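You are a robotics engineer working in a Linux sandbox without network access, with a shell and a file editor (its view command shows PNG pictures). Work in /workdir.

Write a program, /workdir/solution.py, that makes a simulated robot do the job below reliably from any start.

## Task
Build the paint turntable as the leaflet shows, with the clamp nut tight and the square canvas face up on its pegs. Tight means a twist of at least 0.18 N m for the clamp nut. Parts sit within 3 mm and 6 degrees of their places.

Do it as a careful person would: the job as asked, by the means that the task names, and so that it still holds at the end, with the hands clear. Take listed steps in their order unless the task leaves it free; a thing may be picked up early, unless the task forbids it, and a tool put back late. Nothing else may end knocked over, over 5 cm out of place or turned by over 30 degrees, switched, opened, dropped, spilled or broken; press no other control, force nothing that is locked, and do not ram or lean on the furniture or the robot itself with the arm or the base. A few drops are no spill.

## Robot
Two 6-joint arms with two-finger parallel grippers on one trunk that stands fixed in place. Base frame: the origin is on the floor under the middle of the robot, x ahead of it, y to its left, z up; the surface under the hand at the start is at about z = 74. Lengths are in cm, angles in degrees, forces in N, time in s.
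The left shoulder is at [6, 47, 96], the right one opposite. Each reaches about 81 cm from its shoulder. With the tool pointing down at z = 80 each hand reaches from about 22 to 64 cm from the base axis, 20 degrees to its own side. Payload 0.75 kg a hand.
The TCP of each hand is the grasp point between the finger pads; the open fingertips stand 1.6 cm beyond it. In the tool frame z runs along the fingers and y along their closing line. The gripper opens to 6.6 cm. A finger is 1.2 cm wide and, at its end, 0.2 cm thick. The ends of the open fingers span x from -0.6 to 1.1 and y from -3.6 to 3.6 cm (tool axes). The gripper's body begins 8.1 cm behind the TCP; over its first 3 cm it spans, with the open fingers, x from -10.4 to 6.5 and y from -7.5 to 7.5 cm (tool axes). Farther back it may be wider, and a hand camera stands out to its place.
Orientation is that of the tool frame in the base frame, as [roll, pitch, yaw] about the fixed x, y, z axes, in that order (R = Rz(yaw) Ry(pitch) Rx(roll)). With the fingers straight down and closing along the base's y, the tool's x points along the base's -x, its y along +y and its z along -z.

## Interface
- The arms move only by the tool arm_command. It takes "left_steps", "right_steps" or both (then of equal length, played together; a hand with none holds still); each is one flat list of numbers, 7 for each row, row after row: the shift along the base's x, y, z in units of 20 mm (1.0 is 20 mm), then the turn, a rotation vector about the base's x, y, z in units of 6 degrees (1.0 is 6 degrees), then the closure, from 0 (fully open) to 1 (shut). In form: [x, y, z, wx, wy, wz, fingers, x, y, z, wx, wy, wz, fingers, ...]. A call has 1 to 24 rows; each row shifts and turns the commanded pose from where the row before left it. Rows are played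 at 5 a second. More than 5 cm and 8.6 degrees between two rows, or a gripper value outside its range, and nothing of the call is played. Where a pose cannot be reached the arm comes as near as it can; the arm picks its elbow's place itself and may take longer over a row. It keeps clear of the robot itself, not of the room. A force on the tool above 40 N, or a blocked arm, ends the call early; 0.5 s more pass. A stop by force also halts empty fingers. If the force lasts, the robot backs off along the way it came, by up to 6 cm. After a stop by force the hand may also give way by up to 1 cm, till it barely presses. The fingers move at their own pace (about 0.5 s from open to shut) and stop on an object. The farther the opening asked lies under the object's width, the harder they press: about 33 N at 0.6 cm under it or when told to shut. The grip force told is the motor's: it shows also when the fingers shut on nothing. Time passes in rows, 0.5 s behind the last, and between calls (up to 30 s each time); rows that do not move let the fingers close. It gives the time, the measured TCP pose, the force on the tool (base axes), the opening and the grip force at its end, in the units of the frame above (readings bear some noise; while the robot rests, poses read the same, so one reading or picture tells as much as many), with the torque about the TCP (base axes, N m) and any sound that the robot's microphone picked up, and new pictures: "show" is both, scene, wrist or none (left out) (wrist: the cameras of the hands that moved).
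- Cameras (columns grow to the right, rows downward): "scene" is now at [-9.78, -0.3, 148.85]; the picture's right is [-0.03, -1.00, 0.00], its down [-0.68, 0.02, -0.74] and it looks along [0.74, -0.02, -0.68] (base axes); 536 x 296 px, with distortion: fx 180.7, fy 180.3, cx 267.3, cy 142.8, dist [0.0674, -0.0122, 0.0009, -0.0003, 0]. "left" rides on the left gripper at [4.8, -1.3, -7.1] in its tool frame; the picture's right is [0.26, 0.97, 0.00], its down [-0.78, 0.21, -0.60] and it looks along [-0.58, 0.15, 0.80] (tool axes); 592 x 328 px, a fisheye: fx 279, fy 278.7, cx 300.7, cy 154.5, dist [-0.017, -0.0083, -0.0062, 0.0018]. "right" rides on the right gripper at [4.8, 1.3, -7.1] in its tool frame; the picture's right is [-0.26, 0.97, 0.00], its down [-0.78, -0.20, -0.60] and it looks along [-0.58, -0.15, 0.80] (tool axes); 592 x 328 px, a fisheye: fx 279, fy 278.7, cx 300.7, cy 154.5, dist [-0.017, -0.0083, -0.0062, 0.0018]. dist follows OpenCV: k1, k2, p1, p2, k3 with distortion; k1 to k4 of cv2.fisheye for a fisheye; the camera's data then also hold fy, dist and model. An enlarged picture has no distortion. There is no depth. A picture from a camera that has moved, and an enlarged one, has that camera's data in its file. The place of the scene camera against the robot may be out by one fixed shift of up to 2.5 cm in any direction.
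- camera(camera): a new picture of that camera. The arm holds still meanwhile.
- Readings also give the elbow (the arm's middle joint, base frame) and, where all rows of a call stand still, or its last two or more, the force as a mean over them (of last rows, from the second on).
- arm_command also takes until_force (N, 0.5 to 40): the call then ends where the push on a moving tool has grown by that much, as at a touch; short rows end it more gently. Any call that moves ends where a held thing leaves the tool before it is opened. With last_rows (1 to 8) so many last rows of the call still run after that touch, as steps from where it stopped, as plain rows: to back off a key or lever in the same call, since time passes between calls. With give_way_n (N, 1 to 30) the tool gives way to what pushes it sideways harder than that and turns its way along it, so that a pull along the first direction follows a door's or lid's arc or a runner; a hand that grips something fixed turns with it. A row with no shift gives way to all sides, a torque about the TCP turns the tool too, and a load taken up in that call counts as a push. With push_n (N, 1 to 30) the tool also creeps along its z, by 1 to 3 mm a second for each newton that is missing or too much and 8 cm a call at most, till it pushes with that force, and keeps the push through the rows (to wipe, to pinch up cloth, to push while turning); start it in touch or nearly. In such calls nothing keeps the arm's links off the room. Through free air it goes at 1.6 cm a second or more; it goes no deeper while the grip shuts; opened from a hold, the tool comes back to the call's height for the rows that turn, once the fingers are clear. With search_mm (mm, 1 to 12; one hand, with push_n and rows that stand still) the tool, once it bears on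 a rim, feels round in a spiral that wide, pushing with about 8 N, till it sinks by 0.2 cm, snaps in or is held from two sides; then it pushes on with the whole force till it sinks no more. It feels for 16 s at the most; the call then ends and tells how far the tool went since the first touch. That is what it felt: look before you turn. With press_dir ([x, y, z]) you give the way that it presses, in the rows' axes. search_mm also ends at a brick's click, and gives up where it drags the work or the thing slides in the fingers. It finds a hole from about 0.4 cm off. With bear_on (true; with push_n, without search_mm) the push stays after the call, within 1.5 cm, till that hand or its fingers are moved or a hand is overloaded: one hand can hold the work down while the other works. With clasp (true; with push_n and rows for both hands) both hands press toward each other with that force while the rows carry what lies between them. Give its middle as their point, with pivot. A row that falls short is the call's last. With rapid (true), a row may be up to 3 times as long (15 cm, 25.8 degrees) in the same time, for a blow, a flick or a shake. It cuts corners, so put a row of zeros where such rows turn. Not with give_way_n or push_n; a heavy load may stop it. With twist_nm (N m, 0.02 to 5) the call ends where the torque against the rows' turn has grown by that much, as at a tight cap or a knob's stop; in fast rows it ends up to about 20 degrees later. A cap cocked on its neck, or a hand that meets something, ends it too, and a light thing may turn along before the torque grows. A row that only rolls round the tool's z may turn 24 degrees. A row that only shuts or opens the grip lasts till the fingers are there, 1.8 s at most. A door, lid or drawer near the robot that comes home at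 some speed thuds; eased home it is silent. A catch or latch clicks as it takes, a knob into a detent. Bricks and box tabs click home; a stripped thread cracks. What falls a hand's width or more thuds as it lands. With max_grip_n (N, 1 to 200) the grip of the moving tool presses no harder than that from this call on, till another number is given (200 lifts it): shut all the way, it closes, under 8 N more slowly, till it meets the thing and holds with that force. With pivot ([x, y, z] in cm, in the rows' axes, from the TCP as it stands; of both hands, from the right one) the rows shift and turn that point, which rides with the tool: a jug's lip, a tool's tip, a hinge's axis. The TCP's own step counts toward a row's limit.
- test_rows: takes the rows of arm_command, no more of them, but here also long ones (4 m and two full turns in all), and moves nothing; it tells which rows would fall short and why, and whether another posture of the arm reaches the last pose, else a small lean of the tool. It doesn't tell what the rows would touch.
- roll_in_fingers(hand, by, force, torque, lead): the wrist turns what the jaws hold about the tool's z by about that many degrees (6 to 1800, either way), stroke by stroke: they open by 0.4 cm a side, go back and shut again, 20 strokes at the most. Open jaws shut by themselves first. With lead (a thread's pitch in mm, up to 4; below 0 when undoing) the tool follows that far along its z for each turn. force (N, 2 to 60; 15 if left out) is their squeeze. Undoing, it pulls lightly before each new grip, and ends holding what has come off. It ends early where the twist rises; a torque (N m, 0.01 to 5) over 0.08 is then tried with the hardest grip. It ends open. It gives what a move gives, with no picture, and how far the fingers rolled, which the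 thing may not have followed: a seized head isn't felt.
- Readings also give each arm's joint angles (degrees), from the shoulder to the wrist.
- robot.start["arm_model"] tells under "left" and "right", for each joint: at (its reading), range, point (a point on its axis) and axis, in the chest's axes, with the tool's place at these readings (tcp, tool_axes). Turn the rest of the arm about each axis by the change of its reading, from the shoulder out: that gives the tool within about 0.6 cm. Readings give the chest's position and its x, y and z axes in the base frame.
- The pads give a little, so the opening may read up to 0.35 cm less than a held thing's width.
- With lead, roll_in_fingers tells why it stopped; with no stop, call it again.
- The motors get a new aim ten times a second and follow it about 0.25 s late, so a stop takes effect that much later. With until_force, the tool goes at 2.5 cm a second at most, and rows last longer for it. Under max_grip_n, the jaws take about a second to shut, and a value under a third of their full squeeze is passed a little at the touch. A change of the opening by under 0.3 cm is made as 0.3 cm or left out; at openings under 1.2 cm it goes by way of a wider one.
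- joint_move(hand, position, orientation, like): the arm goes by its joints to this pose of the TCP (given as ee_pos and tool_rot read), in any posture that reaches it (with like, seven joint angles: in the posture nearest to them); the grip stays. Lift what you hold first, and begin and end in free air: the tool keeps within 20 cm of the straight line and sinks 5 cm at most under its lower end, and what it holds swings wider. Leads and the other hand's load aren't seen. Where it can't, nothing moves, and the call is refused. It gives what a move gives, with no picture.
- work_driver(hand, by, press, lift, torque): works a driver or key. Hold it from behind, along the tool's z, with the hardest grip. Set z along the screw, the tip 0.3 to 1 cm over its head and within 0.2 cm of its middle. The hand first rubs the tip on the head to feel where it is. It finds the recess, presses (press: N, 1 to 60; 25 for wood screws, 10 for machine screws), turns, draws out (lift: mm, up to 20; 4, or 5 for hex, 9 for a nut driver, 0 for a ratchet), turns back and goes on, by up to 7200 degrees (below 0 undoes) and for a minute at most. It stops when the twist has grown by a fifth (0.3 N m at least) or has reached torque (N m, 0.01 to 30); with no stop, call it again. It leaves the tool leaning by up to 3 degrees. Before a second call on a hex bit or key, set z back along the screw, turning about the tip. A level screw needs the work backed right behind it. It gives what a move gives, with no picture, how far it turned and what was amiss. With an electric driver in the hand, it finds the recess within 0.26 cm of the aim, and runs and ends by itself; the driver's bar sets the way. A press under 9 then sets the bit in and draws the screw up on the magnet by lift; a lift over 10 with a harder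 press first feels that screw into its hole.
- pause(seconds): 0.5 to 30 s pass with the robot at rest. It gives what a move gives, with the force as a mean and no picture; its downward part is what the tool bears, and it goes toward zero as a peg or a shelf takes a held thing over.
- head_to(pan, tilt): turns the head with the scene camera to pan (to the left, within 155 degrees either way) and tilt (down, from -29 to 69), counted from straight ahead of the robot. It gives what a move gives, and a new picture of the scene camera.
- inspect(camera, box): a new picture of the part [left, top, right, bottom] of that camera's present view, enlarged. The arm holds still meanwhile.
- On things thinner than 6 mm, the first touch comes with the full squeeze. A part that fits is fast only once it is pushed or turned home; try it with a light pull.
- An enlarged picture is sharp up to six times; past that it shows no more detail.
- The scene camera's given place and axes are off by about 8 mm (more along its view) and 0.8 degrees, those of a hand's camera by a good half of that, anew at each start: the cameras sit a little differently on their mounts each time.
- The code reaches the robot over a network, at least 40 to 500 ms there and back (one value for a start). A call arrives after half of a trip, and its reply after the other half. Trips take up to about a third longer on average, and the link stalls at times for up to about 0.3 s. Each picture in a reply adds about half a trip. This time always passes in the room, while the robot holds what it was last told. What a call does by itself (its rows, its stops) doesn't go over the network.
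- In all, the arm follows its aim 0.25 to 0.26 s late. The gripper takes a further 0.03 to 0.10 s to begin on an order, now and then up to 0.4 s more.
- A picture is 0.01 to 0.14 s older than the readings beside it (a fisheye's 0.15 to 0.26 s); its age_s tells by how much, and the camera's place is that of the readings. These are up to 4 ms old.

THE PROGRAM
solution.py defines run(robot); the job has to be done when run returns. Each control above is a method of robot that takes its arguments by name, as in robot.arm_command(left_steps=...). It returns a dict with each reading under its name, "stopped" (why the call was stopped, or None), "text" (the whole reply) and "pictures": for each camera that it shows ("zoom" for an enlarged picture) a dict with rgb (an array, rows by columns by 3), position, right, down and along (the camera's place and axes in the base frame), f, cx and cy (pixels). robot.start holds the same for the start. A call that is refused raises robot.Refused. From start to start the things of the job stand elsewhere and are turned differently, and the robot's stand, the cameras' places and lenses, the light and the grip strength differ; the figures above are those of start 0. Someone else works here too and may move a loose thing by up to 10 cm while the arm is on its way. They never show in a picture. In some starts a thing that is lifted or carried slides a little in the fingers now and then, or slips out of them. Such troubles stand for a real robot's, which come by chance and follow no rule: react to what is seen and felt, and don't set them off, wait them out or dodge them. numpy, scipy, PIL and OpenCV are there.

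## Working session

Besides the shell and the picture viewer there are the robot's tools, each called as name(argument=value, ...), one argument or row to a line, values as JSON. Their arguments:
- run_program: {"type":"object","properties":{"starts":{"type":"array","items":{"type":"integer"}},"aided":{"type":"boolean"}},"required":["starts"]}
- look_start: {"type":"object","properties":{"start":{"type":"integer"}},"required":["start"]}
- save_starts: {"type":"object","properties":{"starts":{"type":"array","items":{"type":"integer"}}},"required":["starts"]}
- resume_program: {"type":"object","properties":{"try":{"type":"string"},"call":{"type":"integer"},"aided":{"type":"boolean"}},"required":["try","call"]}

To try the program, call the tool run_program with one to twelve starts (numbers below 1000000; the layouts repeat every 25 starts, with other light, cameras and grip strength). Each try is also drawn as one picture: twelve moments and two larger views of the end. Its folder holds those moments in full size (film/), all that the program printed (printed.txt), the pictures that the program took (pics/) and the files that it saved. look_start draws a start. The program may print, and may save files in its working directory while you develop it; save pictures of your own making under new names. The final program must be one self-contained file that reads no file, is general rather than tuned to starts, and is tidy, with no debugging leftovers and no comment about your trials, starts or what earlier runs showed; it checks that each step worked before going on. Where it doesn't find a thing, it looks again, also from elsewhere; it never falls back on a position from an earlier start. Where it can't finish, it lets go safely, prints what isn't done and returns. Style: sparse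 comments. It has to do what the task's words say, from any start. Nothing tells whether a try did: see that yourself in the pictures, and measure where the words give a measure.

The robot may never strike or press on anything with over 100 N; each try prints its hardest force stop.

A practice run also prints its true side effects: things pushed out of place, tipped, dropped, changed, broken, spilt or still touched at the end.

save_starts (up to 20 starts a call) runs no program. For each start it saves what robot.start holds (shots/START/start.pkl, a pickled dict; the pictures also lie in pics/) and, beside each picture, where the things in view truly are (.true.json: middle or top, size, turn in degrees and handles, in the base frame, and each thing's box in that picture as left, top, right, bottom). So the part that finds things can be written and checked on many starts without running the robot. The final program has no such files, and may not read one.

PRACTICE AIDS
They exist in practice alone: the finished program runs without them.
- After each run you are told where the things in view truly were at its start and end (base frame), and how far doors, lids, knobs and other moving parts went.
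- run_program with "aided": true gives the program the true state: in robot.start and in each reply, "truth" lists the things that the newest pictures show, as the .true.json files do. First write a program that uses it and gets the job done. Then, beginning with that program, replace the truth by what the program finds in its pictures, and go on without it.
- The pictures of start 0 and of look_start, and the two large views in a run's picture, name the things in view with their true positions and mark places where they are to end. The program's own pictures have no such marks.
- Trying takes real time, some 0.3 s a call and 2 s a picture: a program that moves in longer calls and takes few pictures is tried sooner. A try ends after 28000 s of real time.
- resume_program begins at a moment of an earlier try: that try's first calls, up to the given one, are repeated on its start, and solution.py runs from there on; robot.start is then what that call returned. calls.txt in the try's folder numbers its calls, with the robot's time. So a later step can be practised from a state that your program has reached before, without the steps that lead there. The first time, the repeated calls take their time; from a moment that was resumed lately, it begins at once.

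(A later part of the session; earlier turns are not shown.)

```bash
cd /workdir && cat src/i_build.py
```

```text
# ---------------------------------------------------------------- building

Leg = collections.namedtuple("Leg", "thing hand G tool seat by T")


class Builder(Handler):

    def stages(self, thing):
        """Free places where a part may be set down for another grip."""
        kind, found = thing.kind, []
        spots = [apply(self.base, [x, y, 0]) for x, y in ((-10.5, 5.5), (-11, -1), (-5.5, 10.5), (-7.5, 7.5), (-8, 2), (2, 11))]
        spots += [apply(self.ground.board, [x, y, 0]) for x, y in ((-6, 20), (-5, 29), (-4, 38), (4, 24), (4, 34))]
        tilts = [] if kind is PEG else [np.eye(3)]
        if kind is PEG or kind is HUB and thing.T[2, 2] < 0.7:
            tilts += [turn(EZ * a * DEG) @ kind.rests[-1 if kind is PEG else 1] for a in range(0, 360, 60)]
        if kind.long:
            tilts = [turn(EZ * a * DEG) for a in (0, 45, 90, 135)]
        bodies = [body for body in self.bodies(thing) if body[0] not in (TABLE_MODEL, BOARD_MODEL, PLATE_MODEL)]
        for R in tilts:
            fitting = []
            for spot in spots:
                T = self.ground.dropped(kind, pose(spot - R @ kind.middle, R))
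                cloud = np.vstack([apply(T, kind.cloud) + z * EZ for z in (0, 2.2, 4.4)])
                if np.ptp(self.ground.height(cloud * 1.0)) == 0 and clearance(np.c_[cloud, np.full(len(cloud), 1.2)][None], bodies)[0] > 0:
                    fitting.append(T)
            found += fitting if len(tilts) == 1 else fitting[:2] + fitting[2:][-2:]
        return found

    def route(self, kind, goals):
        """The first leg of the cheapest way to bring a part of this kind to any goal (a seat, and a turn of the turntable)."""
        known = {}

        def costs(node, hand, thing):
            if (id(node), hand) not in known:
                seat, by, T = node
                known[id(node), hand] = self.ways(hand, kind, T, 0.6 if seat else 1.2, None, thing, by)
            return known[id(node), hand]

        def legs(a, b, thing):
            for hand in self.hands:
                if np.isfinite(costs(a, hand, thing)[0]).any():
                    put, tools = costs(b, hand, thing)
                    steep = np.array([ramp(-tool[2, 2], 0.8, 0.65) for tool in tools]) * 3 * (kind in ARMS)
                    total = costs(a, hand, thing)[0] + (1.5 * put + steep + self.bother(hand, *b) if b[0] else put + 1.5)
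                    yield total.min(), Leg(thing, hand, kind.grasps[total.argmin()], tools[total.argmin()], *b)

        ends = [(seat, by, self.place_of(seat, by)) for seat, by in goals]
        starts = [(thing, (None, 0.0, thing.T)) for thing in self.found(kind)]
        best = min([option for thing, start in starts for end in ends for option in legs(start, end, thing)] + [(np.inf, None)], key=first)
        if best[0] < 4.5 or not starts or kind not in LOOSE:
            return best[1]
        thing, start = min(starts, key=lambda item: min(costs(item[1], hand, item[0])[0].min() for hand in self.hands))
        waiting = [(None, 0.0, T) for T in self.stages(thing)]
        reached, (cost, leg, node) = {}, (0.0, None, start)
        while cost + 1.5 < best[0]:
            for other in waiting:
                for more, step in legs(node, other, thing):
                    if cost + more < reached.get(id(other), (np.inf,))[0]:
                        reached[id(other)] = cost + more, leg or step, other
            if not reached:
                break
            cost, leg, node = reached.pop(id(min(reached.values(), key=first)[2]))
            waiting = [other for other in waiting if other is not node]
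            best = min([best] + [(cost + more, leg) for end in ends for more, _ in legs(node, end, thing)], key=first)
        print('route', best[0], len(known))  #dev
        return best[1]

    def snatch(self, thing, grasps=None):
        """A leg that takes a part by any grasp, only to set it down elsewhere."""
        grasps = grasps or thing.kind.grasps + SLANTING_GRASPS.get(thing.kind, [])
        slant = np.array([3 * max(G[2, 2] + 0.6, 0) for G in grasps]) * (thing.kind not in (HUB, PEG))
        totals = [(self.ways(hand, thing.kind, thing.T, 1.2, grasps, thing)[0] + slant, hand) for hand in self.hands]
        total, hand = min(totals, key=lambda item: item[0].min())
        print('snatch', thing.kind.name, total)  #dev
        return Leg(thing, hand, grasps[total.argmin()], None, None, 0.0, None) if np.isfinite(total.min()) else None

    def detour(self, thing):
        """A leg that sets aside a part which has no way to its seat, or else a neighbour that hinders the hand."""
        leg, things = self.snatch(thing), self.things
        neighbours = [other for other in things if other is not thing and other.kind in LOOSE]
        for other in sorted(neighbours, key=lambda other: np.linalg.norm(other.middle - thing.middle))[:3]:
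            if leg is None:
                self.things = [kept for kept in things if kept is not other]
                hinders, self.things = self.snatch(thing), things
                leg = hinders and self.snatch(other)
        for grasps in END_GRASPS * (thing.kind is PEG):
            leg = leg or self.snatch(thing, grasps)
        return leg

    def rakings(self, hand, thing):
        """Ways for shut fingers to draw one end of a lying arm toward the shoulder: cost, and tool poses."""
        end = min((apply(thing.T, [x, 0, ARM_HEIGHT / 2]) for x in (-7.4, 7.4)), key=lambda end: np.linalg.norm(end - hand.shoulder))
        way = flat(heading(thing.T[:3, 0]) + np.pi / 2)
        way *= np.sign(way @ (hand.shoulder - end))
        tips = end + np.outer(np.linspace(-3.3, 2.1, 10), way)
        tips[:, 2] = [self.ground.height(tip + lattice(0.9, 0.9, 0.9, 0)).max() + 0.48 for tip in tips]
        for lean, swivel, roll in itertools.product(range(0, 55, 3), (-30, -15, 0, 15, 30), (-90, 0, 90)):
            R = tool_axes(heading(end - hand.shoulder) + swivel * DEG, lean * DEG) @ about_z(roll * DEG)
            tools = [pose(tip - R @ FINGERTIP, R) for tip in [tips[0] + 4 * EZ, *tips, tips[-1] + 4 * EZ]]
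            joints = [hand.joints(T) for T in tools]
            strain = max(hand.strain(q) for q in joints)
            if strain < self.most_strain:
                spare, free = self.room(hand, joints, hand.shape(0.0), self.standing() + self.rotor_bodies(), self.lying(thing))
                behind, = self.room(hand, joints[:2], hand.shape(0.0), [(thing.kind.solid, thing.T)])
                if min(spare.min(), behind.min()) > 0:
                    yield 2 * strain - 4 * R[:, 2] @ way + 3 * ramp(free.min(), 1.0, -0.5) + ramp(behind.min(), 0.8, 0.1), tools

    def nearer(self, point):
        return min(self.hands, key=lambda hand: np.linalg.norm(point - hand.shoulder))

    def has_shifted(self, thing):
        """Looks at a part from close by, and tells whether it lies elsewhere than was thought."""
        hand, before = self.nearer(thing.middle), thing.middle
        self.hover(hand, thing.middle, 9)
        if not self.spot(hand.look(), thing, 13):
            self.things.remove(thing)
            return True
        return np.linalg.norm(thing.middle - before) > 1

    def rake(self, thing):
        """Swings an arm that no grip can reach into a better place, if the fingertips get to it."""
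        hand = self.nearer(thing.middle)
        cost, tools = min([*self.rakings(hand, thing), (np.inf, None)], key=first)
        print('rake', cost, tools and tools[1])  #dev
        if tools is None:
            return False
        hand.closure = 1.0
        self.travel(hand, tools[0])
        hand.settle(tools[1], 0.15, weight=(1, 1, 1.5, 1, 1, 1), tries=4)
        hand.go(*tools[2:-1], step=1.0, free=False)
        hand.go(shifted(tools[-3], 0.3 * EZ), tools[-1], step=1.5)
        self.survey()
        return True

    def set_aside(self, hand):
        """Sets the held part down on any free place, as level as the grip allows."""
        kind, options = hand.held.kind, [(np.inf, None, None)]
        for T, roll in itertools.product(self.stages(Thing(kind, hand.T @ hand.held.T)), (0, -10, 10, -20, 20, -32, 32)):
            T = self.ground.dropped(kind, T @ pose(R=turn(EX * roll * DEG)))
            (cost,), (tool,) = self.ways(hand, kind, T, 0.9 + hand.crooked(), [inv(hand.held.T)])
            options.append((cost + abs(roll) / 10, T, tool))
        cost, T, tool = min(options, key=first)
        print('set aside', cost, T)  #dev
        if np.isinf(cost):
            raise Trouble(f"there is no place to set the {kind.name} down")
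        self.put_down(hand, T, tool)

    def bother(self, hand, seat, by, T):
        """The further cost of a goal: for turning the turntable, for a hole that the nut hides, and for a wall's slant."""
        outward, home = (point - self.base[:3, 3] for point in (T[:3, 3], hand.shoulder))
        behind = seat.kind is PEG and abs(wrap(heading(outward) - heading(home))) > 125 * DEG
        return (0.7 + 0.2 * abs(by)) * (by != 0) + 2 * behind + 3 * angle_between(seat.T[:3, 2], EZ) * (seat.kind is WALL)

    def goals(self, seats):
        """For each eighth of a turn the seat that gets there soonest, and the turn that it takes."""
        kind, found = seats[0].kind, {}
        period = 8 if kind is PEG else 4 if kind.long else 2
        for k in (0, 1, -1, 2, -2, 3, -3, 4):
            for seat in seats:
                found.setdefault((round(heading(seat.T[:3, 0]) / (45 * DEG)) + k) % period, (seat, k * 45 * DEG))
        return list(found.values())

    def hunt_on_rotor(self, kind):
        """Looks for a washer or nut that has missed the stud."""
        deck = apply(self.base @ self.rotor, EZ * (FLANGE + ARM_HEIGHT))
        hand = self.nearer(deck)
        self.hover(hand, deck)
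        self.sight_rotor(hand, 20 * DEG)
        thing = self.fallen_in(hand.look(deck + EZ + lattice(2.5, 2.5, 2.5, 0)), kind)
        self.things += [thing] * bool(thing.score > 0.38)

    def fetch(self, seats):
        """Takes a part so that it can be put in one of the seats, turning the turntable or changing the grip on the way."""
        kind, turns = seats[0].kind, 2 * (seats[0].kind in (BLUE, WASHER, NUT, PEG))
        if self.leg and self.leg.hand.held:
            return self.leg
        for _ in range(14):
            if kind in LOOSE and not self.found(kind):
                self.hunt(kind)
            if kind in THREADED and not self.found(kind):
                self.hunt_on_rotor(kind)
            if kind not in LOOSE and sum(thing.kind is kind for thing in self.things) < self.wanted(kind):
                self.hunt_panel(kind)
            if not self.found(kind):
                self.ghosts = []
                raise Trouble(f"the {kind.name} is not to be found")
            leg = self.route(kind, self.goals(seats) if turns else [(seat, 0.0) for seat in seats])
            thing = self.found(kind)[0]
            if leg is None and kind in LOOSE:
                leg = self.detour(thing)
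            if leg is None and not (turns and np.linalg.norm(thing.middle - self.base[:3, 3]) < 16):
                if kind in LOOSE and (self.has_shifted(thing) or kind.long and self.rake(thing)):
                    continue
                if self.most_strain == UTMOST_STRAIN:
                    raise Trouble(f"the {kind.name} is out of reach")
                self.most_strain = UTMOST_STRAIN
                continue
            if leg: print('leg', kind.name, leg.hand.name, leg.G[:3,3], *(() if leg.T is None else ('lean %.0f' % np.degrees(angle_between(leg.tool[:3,2],-EZ)), bool(leg.seat), np.degrees(leg.by), leg.T[:3,3])))  #dev
            if leg is None or leg.by:
                self.turn_to(heading(self.rotor[:3, 0]) + (leg.by if leg else 40 * DEG), 8 * DEG)
                turns -= 1
                continue
            if kind in LOOSE:
                self.park(self.other(leg.hand))
            if not self.pick(leg.hand, leg.thing, leg.G):
                continue
            if leg.T is None or leg.hand.crooked():
                self.set_aside(leg.hand)
            elif leg.seat is None:
                self.put_down(leg.hand, leg.T, leg.tool)
            else:
                self.leg = leg
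                return leg
            self.most_strain = 1.0
        raise Trouble(f"the {kind.name} cannot be taken")

    def place_of(self, seat, by=0.0):
        return self.base @ self.rotor @ spin(by) @ seat.T if seat.turning else self.base @ seat.T

    def measure(self, hand, seat):
        """Measures the held part and its seat in the same pictures."""
        kind, T = hand.held.kind, hand.T @ hand.held.T
        if kind not in LOOSE:
            views = self.witnesses()
            self.last_view, self.last_wide = views[0], views[-1]  #dev
            if self.check_load(hand, views, self.rotor_bodies() + self.fixed_bodies() + self.lying(), 0.3, 2 * DEG) < 0.3:
                raise Trouble(f"the {kind.name} is not to be seen in the fingers")
            self.last_view, self.last_wide = views[0], views[-1]  #dev
            return
        mouth = apply(self.place_of(seat), EZ * seat.rims[0])
        part = lattice(1.8, 1.8, 1.8, 0) + kind.middle if kind.long else kind.solid.bounds.corners * 1.2
        wide, near = hand.look(), hand.look(np.vstack([apply(T, part), mouth + lattice(1.5, 1.5, 1.5, 0)]))
        if self.check_load(hand, [wide, near] if kind.long else [near], self.rotor_bodies()) < 0.8 * kind.clarity:
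            raise Trouble(f"the {kind.name} is not to be seen in the fingers")
        self.check_base(hand, [wide] if seat.turning else [wide, near])
        if seat.turning:
            self.check_rotor(hand, [near] if len(self.on_rotor) == 1 else [wide, near], 10 * DEG)
        self.last_view, self.last_wide = near, wide  #dev

    def aim(self, hand, seat):
        """The tool pose that seats the held part, how high the part stands over its seat, and whether it is in."""
        self.measure(hand, seat)
        self.note('', hand, seat)  #dev
        tool = self.aimed(hand, self.place_of(seat))
        feet = apply(hand.held.T, seat.kind.feet)
        misses = (apply(hand.T, feet) - apply(tool, feet)) @ level(self.place_of(seat), 0)[:3, :3]
        height = misses[:, 2].max()
        return tool, height, height < seat.safe and np.abs(misses[:, :2]).max() < 1 or (np.abs(misses) < seat.mouth).all()

    def insert(self, hand, seat, tool):
        """Sets the held part into its seat. It is lifted and aimed anew when it lands on the rim, but never once it is in."""
        self.travel(hand, shifted(self.aimed(hand, self.place_of(seat), tool), EZ * (seat.entry + (1.8 if seat.kind in LOOSE else 2.8))))
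        if seat.kind is PEG:
            hand.fingers(0, LIGHT_GRIP)
        (tool, height, _), grip = self.aim(hand, seat), hand.held.T
        if seat.entry > seat.rims[0]:
            hand.settle(shifted(tool, EZ * (seat.entry + 0.45)), 0.14, hand.held.T[:3, 3])
            self.lower(hand, shifted(tool, EZ * (seat.rims[0] + 0.4)), seat.entry - seat.rims[0] - 0.4)
        drifts = [np.zeros(3)]
        for attempt in range(14):
            rim, room = (seat.rims[0], 0.45) if height > seat.rims[0] - 0.25 or len(seat.rims) == 1 else (seat.rims[1], 0.33)
            probe = max(seat.rest, (rim if seat.kind in ARMS else seat.safe) - 0.5)
            if attempt or seat.entry == seat.rims[0]:
                hand.settle(shifted(tool, EZ * (rim + room)), 0.12, hand.held.T[:3, 3], (1, 1, 0.3 + 0.4 * bool(attempt)) + seat.kind.lever)
            tool = self.aim(hand, seat)[0]
            aside = flat(2.4 * attempt) * 0.025 * np.sqrt(max(attempt - 2, 0)) - np.mean(drifts, 0).clip(-0.1, 0.1)
            self.lower(hand, shifted(tool, aside + probe * EZ), rim - probe)
            tool, height, entered = self.aim(hand, seat)
            if entered and height > seat.rest + 0.2:
                self.lower(hand, shifted(tool, seat.rest * EZ), np.inf)
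                if seat.kind is WASHER and height > seat.safe:
                    tool, height, entered = self.aim(hand, seat)
                    entered = height < seat.safe + 0.1 or entered and attempt > 1
            if entered:
                return
            if np.linalg.norm(offset(hand.held.T, grip)[3:]) > 24 * DEG:
                break
            drifts.append(-hand.error(tool, hand.held.T[:3, 3], 1)[:3] * [1, 1, 0] - aside)
        raise Trouble(f"the {seat.kind.name} does not go in")

    def note(self, *what):  #dev
        pass  #dev
  #dev
    def shoves(self, hand, by):
        """Ways for shut fingers to push an arm round by an angle: cost, and tool poses from behind the arm to its end."""
        way, shape = np.sign(by), hand.shape(0.0)
        bare = shape * [1, 1, 1, 0]
        still = self.standing() + self.lying()
        arms = [heading(self.base[:3, :3] @ self.rotor[:3, :3] @ thing.T[:3, 0]) + side
                for thing in self.on_rotor if thing.kind.long for side in (0, np.pi)]
        for arm, lean, swivel in itertools.product(arms, (0, 12, 24, 36), (0, -25, 25)):
            R = tool_axes(heading(self.base[:3, 3] - hand.shoulder) + swivel * DEG, lean * DEG)

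            def tool(angle):
                return pose(apply(self.base, 5.0 * EZ) + 7.7 * flat(angle) - R @ FINGERTIP, R)

            ends = [hand.joints(tool(arm + by - way * a * DEG)) for a in range(42, 5, -2)]
            if max(hand.strain(ends[0]), hand.strain(ends[-1])) > 1:
                continue
            touching = self.room(hand, ends, bare, self.rotor_bodies(by))[0] < 0
            lag = (43 - 2 * touching.argmax()) * DEG
            turned = np.linspace(-way * 12 * DEG, by, int(abs(by) / (10 * DEG)) + 3)
            tools = [tool(arm + a - way * lag) for a in turned]
            joints = [hand.joints(T) for T in tools]
            strain = max(hand.strain(q) for q in joints + [hand.joints(shifted(tools[k], 6 * EZ)) for k in (0, -1)])
            if touching[0] or not touching.any() or strain > 1:
                continue
            ahead = [self.room(hand, [q], shape, self.rotor_bodies(a + way * 12 * DEG))[0] for q, a in zip(joints, turned)]
            spare = min(self.room(hand, joints, shape, still)[0].min(), np.min(ahead))
            if spare > 0.2:
                yield 3 * strain + lean / 40 + 2 * ramp(spare, 1.0, 0.2) + 2 * lag, tools

    def sight_rotor(self, hand, scope):
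        """Measures the turntable, and tells its two arms apart by their colours."""
        view = hand.look()
        self.check_base(hand, [view])
        if len(self.on_rotor) == 1:
            view = hand.look(apply(self.base @ self.rotor, HUB_MODEL.bounds.corners))
        score = self.check_rotor(hand, [view], scope if len(self.on_rotor) == 2 else min(scope, 46 * DEG))
        if len(self.on_rotor) > 2:
            along = np.array([(x, 0, FLANGE + ARM_HEIGHT) for x in np.arange(-8.4, 8.5, 0.4) if abs(x) > 2])
            blueness = []
            for angle in (0, np.pi / 2):
                uv = view.pixels(apply(self.base @ self.rotor @ spin(angle), along))
                colour = np.log(view.sample(view.rgb, uv[None])[0][view.usable(uv)] + 6.0)
                blueness.append(np.median(colour[:, 2] - colour[:, 0]) if len(colour) > 4 else 0)
            if blueness[0] > blueness[1] + 0.3:
                self.rotor = self.rotor @ spin(np.pi / 2)
                for thing in self.on_rotor:
                    thing.T = spin(-np.pi / 2 * (thing.kind is PEG)) @ thing.T
        return score

    def turn_to(self, angle, within, period=2 * np.pi):
        """Pushes the turntable round till its yellow arm points the given way."""
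        for _ in range(12):
            by = wrap(angle - heading(self.rotor[:3, 0]), period)
            if abs(by) < within:
                return
            for most in np.array([100, 70, 45, 25]) * DEG:
                by = np.clip(by, -most, most)
                options = [(*shove, hand) for hand in self.hands for shove in self.shoves(hand, by - np.sign(by) * DEG)]
                if options:
                    break
            else:
                raise Trouble("no hand can push the turntable round")
            cost, tools, hand = min(options, key=first)
            print('shove', np.degrees(by), hand.name, cost, len(options))  #dev
            self.park(self.other(hand))
            hand.closure = 1.0
            self.travel(hand, shifted(tools[0], 6 * EZ))
            hand.go(*tools, step=1.2, free=False)
            hand.go(nudged(tools[-1], 0.7 * offset(tools[-2], tools[-1])), shifted(tools[-2], 7 * EZ), step=1.5, free=False)
            before, self.rotor = self.base @ self.rotor, self.rotor @ spin(by)
            hand.fingers(OPENING)
            self.sight_rotor(hand, 44 * DEG)
            for thing in self.things:
                if thing.stray:
                    thing.T = self.base @ self.rotor @ inv(before) @ thing.T
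        raise Trouble("the turntable does not stay where it is turned")
```

```bash
cd /workdir && cat src/l_job.py src/e_arm.py
```

```text
# ---------------------------------------------------------------- the job

class Job(Finisher):

    def set_up(self):
        self.find_station()
        self.calibrate()
        self.align_head()
        self.survey()

    def is_home(self, hand, seat, sure):
        """Whether a loose part is seen in its seat. One that hangs above it is noted, to be taken again."""
        part, height = self.sight_part(hand, seat, seat.entry + 0.3)
        home = height < (seat.safe + 0.1 if seat.kind in (BEARING, NUT) else 0.3)
        if part.score > max(seat.kind.clarity, 0.42) and not home:
            self.things.append(part)
        return part.score > sure and home

    def install(self, seats):
        """Puts a loose part into one of the seats, unless an earlier try left it there, and checks that it stays."""
        leg, kind = self.leg, seats[0].kind
        if leg:
            self.hover(leg.hand, apply(self.place_of(leg.seat), EZ * (leg.seat.entry + 2)))
        if not (leg and self.is_home(leg.hand, leg.seat, max(kind.clarity, 0.42) if self.found(kind) else 0.85 * kind.clarity + 0.05)):
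            leg = self.fetch(seats)
            self.insert(leg.hand, leg.seat, leg.tool)
            self.let_go(leg.hand)
            if not self.is_home(leg.hand, leg.seat, kind.clarity):
                raise Trouble(f"the {kind.name} did not stay in its place")
        self.things = [thing for thing in self.things if thing.kind is not kind or kind.count > 1]
        return leg.seat

    def press_bearing(self):
        """Presses the bearing down its spindle with both fingertips, as upright as the reach allows."""
        options = []
        for hand, lean in itertools.product(self.hands, range(0, 41, 2)):
            R = tool_axes(heading(self.base[:3, 3] - hand.shoulder), lean * DEG)
            tip = np.array([0.2 + 0.5 * min(lean / 6, 1), 0, FINGERTIP[2]])
            strain = max(hand.strain(hand.joints(pose(apply(self.base, z * EZ) - R @ tip, R))) for z in (2.5, 8.5))
            if strain < 0.95:
                options.append((lean / 10 + strain, hand, R, tip))
        _, hand, R, tip = min(options, key=first)
        self.park(self.other(hand))
        hand.closure = 0.0
        self.travel(hand, pose(apply(self.base, 9 * EZ) - R @ tip, R))
        for _ in range(4):
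            bearing, height = self.sight_part(hand, BEARING_SEAT, 3.0)
            if bearing.score < 0.25:
                raise Trouble("the bearing is not on its spindle")
            if height < 0.12:
                self.on_base.append(Thing(BEARING, BEARING_SEAT.T))
                return
            top = apply(self.base, EZ * HUB_SEAT) + 0.08 * flat(heading(self.base[:3, 3] - hand.shoulder)) * (R[2, 2] > -0.99)
            hand.fingers(2.0)
            hand.settle(pose(top + EZ * (height + 0.5) - R @ tip, R), 0.08, tip)
            self.press(hand, R, tip, top, 30)
            hand.go(pose(apply(self.base, 9 * EZ) - R @ tip, R), step=1.5, free=False)
            hand.fingers(OPENING)
        raise Trouble("the bearing does not go down")

    def fit_bearing(self):
        self.install([BEARING_SEAT])
        self.press_bearing()

    def fit_hub(self):
        if self.wanted(HUB):
            self.install([HUB_PLACE])
            self.on_rotor.append(Thing(HUB, pose()))
            self.sight_rotor(self.leg.hand, QUARTER)

    def fit_yellow(self):
        seat = self.install(YELLOW_SEATS)
        self.rotor = self.rotor @ spin(heading(seat.T[:3, 0]))
        self.on_rotor.append(Thing(YELLOW, YELLOW_SEATS[0].T))

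    def fit(self, seat):
        self.install([seat])
        self.on_rotor.append(Thing(seat.kind, seat.T))

    def fit_nut(self):
        self.install([NUT_SEAT])
        self.tighten()
        self.on_rotor.append(Thing(NUT, NUT_SEAT.T))

    def empty_holes(self):
        return [seat for seat in PEG_SEATS
                if not any(thing.kind is PEG and np.linalg.norm(thing.T[:3, 3] - seat.T[:3, 3]) < 1 for thing in self.on_rotor)]

    def count_pegs(self):
        self.park()
        views = [self.witness()]
        seen = [seat for seat in PEG_SEATS for peg in [self.sight_built(views, seat, 0.9)]
                if peg.score > 0.5 and peg.T[2, 3] < self.place_of(seat)[2, 3] + 0.6]
        self.on_rotor = [thing for thing in self.on_rotor if thing.kind is not PEG] + [Thing(PEG, seat.T) for seat in seen]

    def fit_pegs(self):
        while self.empty_holes():
            self.leg = None
            seat = self.install(self.empty_holes())
            self.on_rotor.append(Thing(PEG, seat.T))
        self.turn_to(45 * DEG, 3 * DEG, np.pi)
        self.count_pegs()
        if self.empty_holes():
            raise Trouble("a peg has left its hole")

    def free_hands(self):
        """Draws the hands back. They set down a loose part, but keep hold of a wall or the canvas."""
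        for hand in self.hands:
            hand.rest()
            if hand.held and not hand.gripping():
                hand.held = None
            if hand.held:
                self.lift(hand, 4.5)
                if hand.held.kind in LOOSE:
                    self.leg = None
                    self.set_aside(hand)
            elif hand.T[2, 3] < BOARD + 18:
                hand.fingers(min(hand.gap + 1, OPENING))
                hand.go(shifted(hand.T, retreat(hand.T) * 4.5), step=1.5, free=False)

    def recover(self):
        """Frees the hands and looks anew at all that may have changed."""
        self.free_hands()
        self.park()
        self.witness()
        if self.on_rotor:
            hand = self.nearer(self.base[:3, 3])
            self.hover(hand, apply(self.base, 8 * EZ), 9)
            self.sight_rotor(hand, QUARTER)
        if not self.wanted(NUT):
            self.count_pegs()
        self.survey()

    def persist(self, step, recover):
        """Does a step, and after a setback tries it again."""
        for attempt in range(9):
            try:
                if attempt:
                    recover()
                step()
                self.leg, self.most_strain = None, 1.0
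                return True
            except Exception as trouble:
                print("Setback:", trouble)
                if not isinstance(trouble, Trouble): import traceback; traceback.print_exc(file=sys.stdout)  #dev
        return False

    def steps(self):
        """For each step what is amiss without it, how it is done, and how the robot recovers from a setback in it."""
        loose = [("the thrust bearing is not pressed home", self.fit_bearing),
                 ("the hub is not fitted", self.fit_hub),
                 ("the yellow arm is not fitted", self.fit_yellow),
                 ("the blue arm is not fitted", lambda: self.fit(BLUE_SEAT)),
                 ("the washer is not fitted", lambda: self.fit(WASHER_SEAT)),
                 ("the clamp nut is not tight", self.fit_nut),
                 ("the pegs are not all in", self.fit_pegs)]
        panels = [("the canvas is not on its pegs", self.lay_canvas),
                  ("the far wall is not in", lambda: self.stand_wall(3)),
                  ("the right wall is not in", lambda: self.stand_wall(2)),
                  ("the left wall is not in", lambda: self.stand_wall(0)),
                  ("the near wall is not in", lambda: self.stand_wall(1)),
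                  ("the canvas is not in the middle", self.centre_canvas)]
        return [(*step, self.recover) for step in loose] + [(*step, self.free_hands) for step in panels]

    def review(self):
        """What of the finished work is no longer in its place."""
        views = self.witnesses()
        seats = [("the canvas", CANVAS_SEAT)] + [("a wall", wall_seat(side)) for side in range(4)]

        def stays(seat, some):
            part = self.sight_built(some, seat, 1.5)
            return part.score > 0.4 and np.linalg.norm(offset(part.T, self.place_of(seat))[:3]) < 0.5

        return [f"{name} has left its place" for name, seat in seats if not (stays(seat, views) or stays(seat, views[:1]))]

    def withdraw(self):
        """Puts back what is still held and parks the hands."""
        self.free_hands()
        if self.right.held:
            self.put_down(self.right, self.leg.thing.T, self.leg.thing.T @ self.leg.G)
        self.park()


def run(robot):
    job = Job(robot)
    steps = job.steps()
    if job.persist(job.set_up, job.free_hands):
        while steps and job.persist(*steps[0][1:]):
            steps.pop(0)
    undone = [step[0] for step in steps]
    if not undone:
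        job.persist(lambda: undone.extend(job.review()), job.free_hands)
    if not job.persist(job.withdraw, job.free_hands):
        undone.append("the hands are not clear")
    print("Not done: " + "; ".join(undone) + "." if undone else "The turntable is built.")
# ---------------------------------------------------------------- the arms

UPPER, FOREARM, HAND = np.array([5.955, 0, 30.0]), 30.0, 19.98
JOINT_LOW, JOINT_HIGH = np.array([[-172, -102, 13, -170, -102, -170], [172, 70, 172, 170, 122, 170]]) * DEG
STIFFNESS = np.array([67, 410, 350, 120, 57, 16]) * 100.0
OPENING, UTMOST_STRAIN = 6.6, 1.18
FINE = (1, 1, 0.3, 3, 3, 3)


def about_y(a):
    return np.array([[np.cos(a), 0, np.sin(a)], [0, 1, 0], [-np.sin(a), 0, np.cos(a)]])


def about_z(a):
    return np.array([[np.cos(a), -np.sin(a), 0], [np.sin(a), np.cos(a), 0], [0, 0, 1]])


def forward(shoulder, q):
    upper = about_z(q[0]) @ about_y(q[1])
    fore = upper @ about_y(q[2])
    tool = fore @ about_z(q[3]) @ about_y(q[4]) @ about_z(q[5])
    return pose(shoulder + upper @ UPPER + fore[:, 2] * FOREARM + tool[:, 2] * HAND, tool)


def inverse(shoulder, T):
    wrist = T[:3, 3] - T[:3, 2] * HAND - shoulder
    upper, kink = np.linalg.norm(UPPER), np.arctan2(UPPER[0], UPPER[2])
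    bend = np.arccos(np.clip((wrist @ wrist - upper ** 2 - FOREARM ** 2) / (2 * upper * FOREARM), -1, 1))
    lift = (np.arctan2(np.hypot(*wrist[:2]), wrist[2]) - kink
            - np.arctan2(FOREARM * np.sin(bend), upper + FOREARM * np.cos(bend)))
    M = (about_z(heading(wrist)) @ about_y(lift + bend + kink)).T @ T[:3, :3]
    roll, pitch, twist = np.arctan2(M[1, 2], M[0, 2]), np.arccos(np.clip(M[2, 2], -1, 1)), np.arctan2(M[2, 1], -M[2, 0])
    return np.array([heading(wrist), lift, bend + kink, roll, pitch, twist])


def jacobian(shoulder, q, point=(0, 0, 0)):
    """How a point of the tool shifts and how the tool turns with each joint."""
    T, waist = forward(shoulder, q), about_z(q[0])
    fore = waist @ about_y(q[1] + q[2]) @ about_z(q[3])
    axes = np.array([EZ, waist[:, 1], waist[:, 1], fore[:, 2], fore[:, 1], T[:3, 2]])
    centres = [shoulder, shoulder, elbow(shoulder, q)] + [apply(T, -HAND * EZ)] * 3
    return np.vstack([np.cross(axes, apply(T, point) - centres).T, axes.T])


def elbow(shoulder, q):
    return shoulder + about_z(q[0]) @ about_y(q[1]) @ UPPER


def between(A, B, step=3.0, turn_step=6 * DEG):
    """Poses along the straight way from A to B, without A."""
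    way = offset(B, A)
    n = int(max(np.linalg.norm(way[:3]) / step, np.linalg.norm(way[3:]) / turn_step)) + 1
    return [nudged(A, way * k / n) for k in range(1, n + 1)]


class Friction:
    """Learns by how many degrees the command has to lead each joint.

    The state holds the command's lasting offset (6) and passing twist (3), and for each joint a passing bias,
    its sag per N m of weight, and its friction band either way, at rest and per N m.
    """

    PASSING = np.array([0.22, 0.22, 0.22, 0.06, 0.15, 0.15, 0.15, 0.15, 0.15])
    SCATTER = np.array([0.07, 0.11, 0.18, 0.22, 0.2, 0.22])

    def __init__(self, shoulder):
        self.shoulder = shoulder
        sag, band, loaded = [0, 0.15, 0.08, 0.26, 0.54, 0], [0.06, 0.39, 0.24, 0.08, 0.12, 0.08], [0, 0.055, 0.025, 0, 0.1, 0]
        self.state = np.r_[np.zeros(15), sag, band, loaded]
        self.cov = np.diag(np.r_[np.full(6, 0.4), self.PASSING, 0.15 * self.state[15:]] ** 2)

    def terms(self, q, way):
        weight = 0.125 * jacobian(self.shoulder, q, -14 * EZ)[2]
        weight[1] -= 0.09 * (about_y(q[1]) @ UPPER)[0]
        J = jacobian(self.shoulder, q)
        back = np.linalg.solve(J.T @ J + 1e-3 * np.eye(6), J.T)
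        twist = back[:, 3:] @ forward(self.shoulder, q)[:3, :3]
        way = np.diag(np.broadcast_to(way, 6))
        return np.hstack([back[:, :3] / DEG, twist, twist, np.eye(6), np.diag(weight), way, way * np.abs(weight)])

    def lead(self, q, way):
        return self.terms(q, way) @ self.state * DEG

    def fade(self, travel):
        kept = np.ones(len(self.state))
        kept[6:15] = np.exp(-np.repeat([0.23, 0.04], [3, 6]) - 0.1 * travel / DEG)
        self.state, self.cov = self.state * kept, self.cov * np.outer(kept, kept)
        self.cov[6:15, 6:15] += np.diag((1 - kept[6:15] ** 2) * self.PASSING ** 2)

    def lose_track(self):
        self.cov[:6, :6] += 0.6 ** 2 * np.eye(6)

    def learn(self, q, way, short):
        """`short` tells how far each joint fell short of its goal q. What falls far short counts for little."""
        short = short / DEG
        went = np.where(way != 0, way, -np.sign(short) * (np.abs(short) > self.SCATTER))
        rows, used = self.terms(q, went), went != 0
        surprise = (short + (self.terms(q, way) - rows) @ self.state)[used]
        spread = rows[used] @ self.cov @ rows[used].T + np.diag(self.SCATTER[used] ** 2)
        spread += np.diag(np.maximum(surprise ** 2 / 6 - np.diag(spread), 0))
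        gain = self.cov @ rows[used].T @ np.linalg.inv(spread)
        self.state, self.cov = self.state + gain @ surprise, self.cov - gain @ rows[used] @ self.cov


class Arm:
    """One arm, moved in true poses: `zero` holds what its joint readings lack of the truth."""

    def __init__(self, robot, name):
        self.robot, self.name, self.side = robot, name, 1 if name == "left" else -1
        self.shoulder = np.array([6.0, 47 * self.side, robot.start["chest position"][2]])
        self.zero, self.friction = np.zeros(6), Friction(self.shoulder)
        self.closure, self.squeeze = 0.0, 200
        self.take(robot.start)
        self.aim = self.led(self.read, 0)

    def take(self, reply):
        """Blends the rounded readings into one set of joint angles."""
        told = {key[len(self.name) + 1:]: value for key, value in reply.items() if key.startswith(self.name + "_")}
        self.told = pose(told["ee_pos"], Rotation.from_euler("xyz", told["tool_rot"], degrees=True).as_matrix())
        q = np.delete(told["joint angles"], 2) * DEG * np.where([1, 0, 0, 1, 0, 1], -self.side, 1)
        weight = np.repeat([1 / 0.012, 1 / (0.05 * DEG)], 3)
        J = jacobian(self.shoulder, q) * weight[:, None]
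        miss = offset(self.told, forward(self.shoulder, q)) * weight
        self.read = q + np.linalg.solve(J.T @ J + np.eye(6) / (0.03 * DEG) ** 2, J.T @ miss)
        self.gap, self.grip_force, self.reply = told["finger_gap"], told["gripper_force"], reply

    @property
    def T(self):
        return forward(self.shoulder, self.read + self.zero)

    def joints(self, T):
        return inverse(self.shoulder, T) - self.zero

    def strain(self, q):
        """0 for an easy posture, over 1 for one that is too near a joint's limit for fine work."""
        room = np.minimum(q - JOINT_LOW, JOINT_HIGH - q).min() / DEG
        return max(max(55 - q[2] / DEG, 0) ** 2 / 24 ** 2, (22 - room) / 18, (35 - q[4] / DEG) / 21)

    def led(self, q, way):
        """The commanded pose that brings the joints to q when they come the given way."""
        return forward(self.shoulder, q + self.friction.lead(q, way))

    def play(self, aims, **options):
        """Sends the commanded pose through `aims`."""
        poses = [self.aim]
        for aim in aims:
            poses += between(poses[-1], aim, 4.8, 8.4 * DEG)
        rows = [np.r_[offset(b, a) / ([2] * 3 + [6 * DEG] * 3), self.closure] for a, b in zip(poses, poses[1:])]
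        for k in range(0, len(rows), 24):
            steps = [float(v) for v in np.concatenate(rows[k:k + 24])]
            self.take(self.robot.arm_command(**{self.name + "_steps": steps}, max_grip_n=self.squeeze, **options))
            if self.reply["stopped"]:
                self.aim = self.led(self.read, 0)
                self.friction.lose_track()
                raise Trouble(f"the {self.name} arm was stopped: {self.reply['stopped']}")
        self.aim = poses[-1]

    def follow(self, path, free=True):
        """Moves through joint angles, leading each joint by its friction, and eases off at the end."""
        aims, way = [], np.zeros(6)
        self.friction.fade(np.abs(np.array(path) - self.read).max())
        for q, last in zip(path, [self.read] + path):
            way = np.where(np.abs(q - last) > 0.02 * DEG, np.sign(q - last), way)
            aims.append(self.led(q, way))
        self.play(aims + aims[-1:] * 2 + [self.led(path[-1], 0)])
        if free:
            self.friction.learn(path[-1], way, path[-1] - self.read)

    def go(self, *stops, step=3.0, free=True):
        poses = [self.T]
        for T in stops:
            poses += between(poses[-1], T, step)
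        path = [self.joints(T) for T in poses[1:]]
        if (np.array(path) < JOINT_LOW + 5 * DEG).any() or (np.array(path) > JOINT_HIGH).any():
            raise Trouble(f"the {self.name} arm cannot reach that far")
        self.follow(path, free)

    def error(self, T, point, weight):
        return offset(T @ pose(point), self.T @ pose(point)) * weight

    def inch(self, T, point=(0, 0, 0), weight=FINE, free=True, sinking=False):
        """A small move with those joints that gain more than their stick-slip spoils."""
        J = jacobian(self.shoulder, self.read + self.zero, point) * np.array(weight)[:, None]
        scatter = np.array([0.08, 0.1 * (not sinking), 0.14, 0.12, 0.12, 0.12]) * DEG
        error, options = self.error(T, point, weight), []
        for used in list(itertools.product((0, 1), repeat=6))[1:]:
            K = J * used
            step = np.linalg.solve(K.T @ K + 1e-2 * np.eye(6), K.T @ error)
            options.append((((K @ step - error) ** 2).sum() + ((K * scatter) ** 2).sum(), step))
        self.follow([self.read + min(options, key=first)[1]], free)

    def lean_on(self, T, force, point):
        """Moves a point of the tool toward its place in T while it exerts a force, and stays under load."""
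        J = jacobian(self.shoulder, self.read + self.zero, point)
        step = np.linalg.solve(J, self.error(T, point, 1)) + J[:3].T @ force / STIFFNESS
        self.play([self.led(self.read + step, np.clip(step / (0.15 * DEG), -1, 1))] * 3)

    def settle(self, T, within=0.06, point=(0, 0, 0), weight=FINE, tries=7, free=True):
        for _ in range(tries):
            miss = np.linalg.norm(self.error(T, point, weight))
            if miss < within:
                return True
            self.go(T, free=free) if miss > 0.5 else self.inch(T, point, weight, free)
        return False

    def fingers(self, gap, squeeze=200):
        self.closure, self.squeeze = float(np.clip(1 - gap / OPENING, 0, 1)), squeeze
        self.play([self.aim] * 3)

    def rest(self, seconds=0.5):
        self.take(self.robot.pause(seconds=seconds))
```

```bash
cd /workdir && cat src/f_hand.py && grep -n "PEG\|Seat" src/c_models.py src/g_bench.py && cat ed.py && ls runs | tail -20
```

```text
def filled(a, b, step):
    """Points all over the faces of a box."""
    axes = [np.linspace(lo, hi, int(np.ceil((hi - lo) / step)) + 1) for lo, hi in zip(a, b)]
    points = np.array(list(itertools.product(*axes)))
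    return points[(np.isclose(points, a) | np.isclose(points, b)).any(1)]


HAND_BOXES = [((-3.2, -7.5, -11.1), (2.4, 7.5, -8.1)), ((-10.5, -2.3, -13.5), (-6, 2.3, -8.1)),
              ((3.2, -2.8, -9.5), (6.5, 2.8, -6.3)), ((-6, -2.5, -16), (3, 2.5, -11.1))]
HAND_POINTS = np.vstack([filled(a, b, 1.9) for a, b in HAND_BOXES])
PALM_MODEL = Solid([Block(a, b) for a, b in HAND_BOXES] + [Round(-24, -16, 4)])
FOREARM_MODEL = Solid([Round(0, FOREARM, 3.5)])
HAND_MODEL = Solid(PALM_MODEL.pieces + [Block((-3, -6, -8), (2.2, 6, -1))])


class Hand(Arm):
    """An arm with its camera and its load."""

    def __init__(self, robot, name):
        super().__init__(robot, name)
        self.mount, self.held, self.span = np.eye(4), None, 0.0
        self.lens = View(robot.start["pictures"][name])
        self.lens.T = inv(self.told) @ self.lens.T

    def snap(self, box=None):
        """A picture with the camera's pose in the tool's frame."""
        if box is None:
            view = View(self.robot.camera(camera=self.name)["pictures"][self.name])
        else:
            view = View(self.robot.inspect(camera=self.name, box=[int(v) for v in box])["pictures"]["zoom"])
        view.T = self.mount @ inv(self.told) @ view.T
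        return view

    def look(self, around=None):
        """A picture, enlarged round given points if any. The fingers are blanked out, except in its copy `whole`."""
        box = None
        if around is not None:
            uv = self.lens.pixels(apply(inv(self.T @ self.mount), around))
            half = np.clip(np.ptp(uv, axis=0).max() / 2 + 15, 60, self.lens.height / 2)
            middle = np.clip((uv.min(0) + uv.max(0)) / 2, half, np.array([self.lens.width, self.lens.height]) - half)
            box = np.r_[middle - half, middle + half]
        view = self.snap(box)
        mask = np.zeros_like(view.blind)
        for corners in finger_corners(self.gap, -1) + finger_corners(self.gap, 1):
            points = apply(inv(view.T), np.vstack([np.linspace(a, b, 12) for a, b in itertools.combinations(corners, 2)]))
            uv = view.project(points[points[:, 2] > 0.3]).clip(-4000, 4000)
            cv2.fillConvexPoly(mask, cv2.convexHull(np.rint(uv).astype(np.int32)), 1)
        view.T = self.T @ view.T
        view.whole = copy.copy(view)
        view.maps, view.blind = {}, view.blind | cv2.dilate(mask, np.ones((int(view.f[0] / 130) * 2 + 1,) * 2, np.uint8))
        return view

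    def find_mount(self):
        """Finds where the camera truly sits by the fingers in its pictures."""
        views, left = [], (self.lens.width - self.lens.height) // 2
        for gap in (2.6, 4.6, OPENING):
            self.fingers(gap)
            self.rest()
            views.append(self.snap([left, 0, left + self.lens.height, self.lens.height]))
            views[-1].body = Fingers(self.gap)
        starts = search(views[1], views[1].body, [np.eye(4)], lattice(0.12, 1, 0.8, 1), 3, 6)
        fit = max((Fit(views, None, T, [0.4] * 3 + [0.008] * 3, (8, 4), prior=np.eye(4)) for T in starts), key=lambda f: f.score)
        self.mount = inv(fit.T) @ self.mount
        return fit.score

    def shape(self, gap, tips=0.0):
        """Points on the gripper, each with the room it needs."""
        parts = [(HAND_POINTS, 0.6), (np.outer([-17, -20, -22], EZ), 4.0)]
        for blade, root in (finger_corners(gap, -1), finger_corners(gap, 1)):
            points = np.vstack([np.linspace(blade[a], blade[b], 12) for a, b in ((0, 4), (1, 5), (2, 7), (3, 6))])
            parts += [(points, tips + 0.08 * (1.7 - points[:, 2])), (root, 0.4)]
        return np.vstack([np.c_[points, np.broadcast_to(room, len(points))] for points, room in parts])

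    def sweep(self, joints, shape):
        """The points of a shape and of the arm's links in each posture."""
        sets = []
        for q in joints:
            T = forward(self.shoulder, q + self.zero)
            knuckle = self.shoulder + about_z(q[0]) @ about_y(q[1]) @ (UPPER * EZ)
            links = np.vstack([np.linspace(apply(T, -HAND * EZ), elbow(self.shoulder, q + self.zero), 8), knuckle])
            sets.append(np.vstack([np.c_[apply(T, shape[:, :3]), shape[:, 3]], np.c_[links, np.full(9, 4.0)]]))
        return np.array(sets)

    def load(self):
        """The held part, or nothing, as bodies in the room."""
        return [(self.held.kind.solid, self.T @ self.held.T)] if self.held else []

    def bodies(self, T, gap):
        return [(Solid([Hull(corners) for side in (-1, 1) for corners in finger_corners(gap, side)]), T), (PALM_MODEL, T)]

    def forearm(self):
        wrist = apply(self.T, -HAND * EZ)
        return FOREARM_MODEL, pose(wrist, swing(EZ, unit(elbow(self.shoulder, self.read + self.zero) - wrist)))

    def finger_bodies(self):
        return self.bodies(self.T, self.gap)[:1]

    def crooked(self):
        """Whether the fingers hold a loose part by its edges instead of its sides."""
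        kind, closing = self.held.kind, self.held.T[1, :3]
        return kind in LOOSE and (self.gap > kind.width + 0.02 or np.hypot(closing[0] * kind.long, closing[2]) > 0.12)

    def gripping(self):
        give = 1.0 if self.held and self.held.kind is WASHER else 0.5
        return max(self.span - give, 0.08) < self.gap < self.span + 0.9


src/c_models.py:38:ARM_HALF, ARM_HEIGHT, PEG_HOLE, PIN, SHOULDER = 8.8, 1.2, 6.4, 1.05, 3.28
src/c_models.py:55:    holes = [circle([x, 0, z], 0.416, FINE_STEP) for x in (-PEG_HOLE, PEG_HOLE) for z in (0, ARM_HEIGHT - 0.02)]
src/c_models.py:66:PEG_MODEL = Solid([Round(0, PIN, 0.38), Round(PIN, SHOULDER, 1.15), Round(SHOULDER, 3.76, 0.4), Round(3.76, 4.3, 0.4, 0.15)],
src/c_models.py:154:PEG = Kind("peg", PEG_MODEL, 2.32, [grasp(lean, 1.4, SHOULDER, 1.4) for lean in range(-46, 100, 8)], "dark",
src/c_models.py:159:LOOSE, ARMS, THREADED = (BEARING, HUB, YELLOW, BLUE, WASHER, NUT, PEG), (YELLOW, BLUE), (WASHER, NUT)
src/c_models.py:163:SLANTING_GRASPS[PEG] = [grasp(lean, 1.4, SHOULDER, -9) for lean in range(108, 309, 10)]
src/c_models.py:184:class Seat:
src/c_models.py:196:BEARING_SEAT = Seat(BEARING, pose(EZ * BOSS), [2.8], 2.68, 2.3, turning=False)
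src/c_models.py:197:HUB_PLACE = Seat(HUB, pose(EZ * HUB_SEAT), [1.8], 1.0, turning=False)
src/c_models.py:198:YELLOW_SEATS = [Seat(YELLOW, pose(EZ * FLANGE) @ spin(k * np.pi / 2), [1.15], 0.88, entry=2.8) for k in range(2)]
src/c_models.py:199:BLUE_SEAT = Seat(BLUE, pose(EZ * FLANGE) @ spin(np.pi / 2), [1.2, 0.58], 0.3, entry=2.2)
src/c_models.py:200:WASHER_SEAT = Seat(WASHER, pose(EZ * (FLANGE + ARM_HEIGHT)), [1.6], 1.25, 1.05, mouth=(0.1, 0.1, 1.6))
src/c_models.py:201:NUT_SEAT = Seat(NUT, pose(EZ * (FLANGE + ARM_HEIGHT + 0.5)), [1.1], 1.0, 0.6)
src/c_models.py:202:PEG_SEATS = [Seat(PEG, spin(k * np.pi / 2) @ pose([PEG_HOLE, 0, FLANGE + ARM_HEIGHT - PIN]), [PIN], 0.88, 0.62) for k in range(4)]
def sub(f,a,b):
    f='/workdir/src/'+f if '/' not in f else f
    s=open(f).read(); assert s.count(a)==1,(f,s.count(a),a); open(f,'w').write(s.replace(a,b))
def cut(f,a,b,new):
    """replace from marker a up to (not incl.) marker b (None: to the end)"""
    f='/workdir/src/'+f
    s=open(f).read(); i=s.index(a); j=len(s) if b is None else s.index(b,i+1); open(f,'w').write(s[:i]+new+s[j:])
078_start67
078_start85
079_start103
079_start20
079_start21
079_start22
079_start23
079_start24
080_start101
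080_start104
080_start113
080_start45
080_start48
081_start0
082_start200
082_start207
082_start214
082_start221
082_start228
082_start235
```

```bash
cd /workdir && grep -n "def ramp" -A4 src/a_geom.py && sed -n 1,60p src/g_bench.py && sed -n 1,37p src/c_models.py && sed -n 180,202p src/c_models.py && cat tmp/leanw.py | head -40; grep -n "self.lower\|\.lower(" src/*.py
```

```text
src/i_build.py:258:            self.lower(hand, shifted(tool, EZ * (seat.rims[0] + 0.4)), seat.entry - seat.rims[0] - 0.4)
src/i_build.py:267:            self.lower(hand, shifted(tool, aside + probe * EZ), rim - probe)
src/i_build.py:270:                self.lower(hand, shifted(tool, seat.rest * EZ), np.inf)
```

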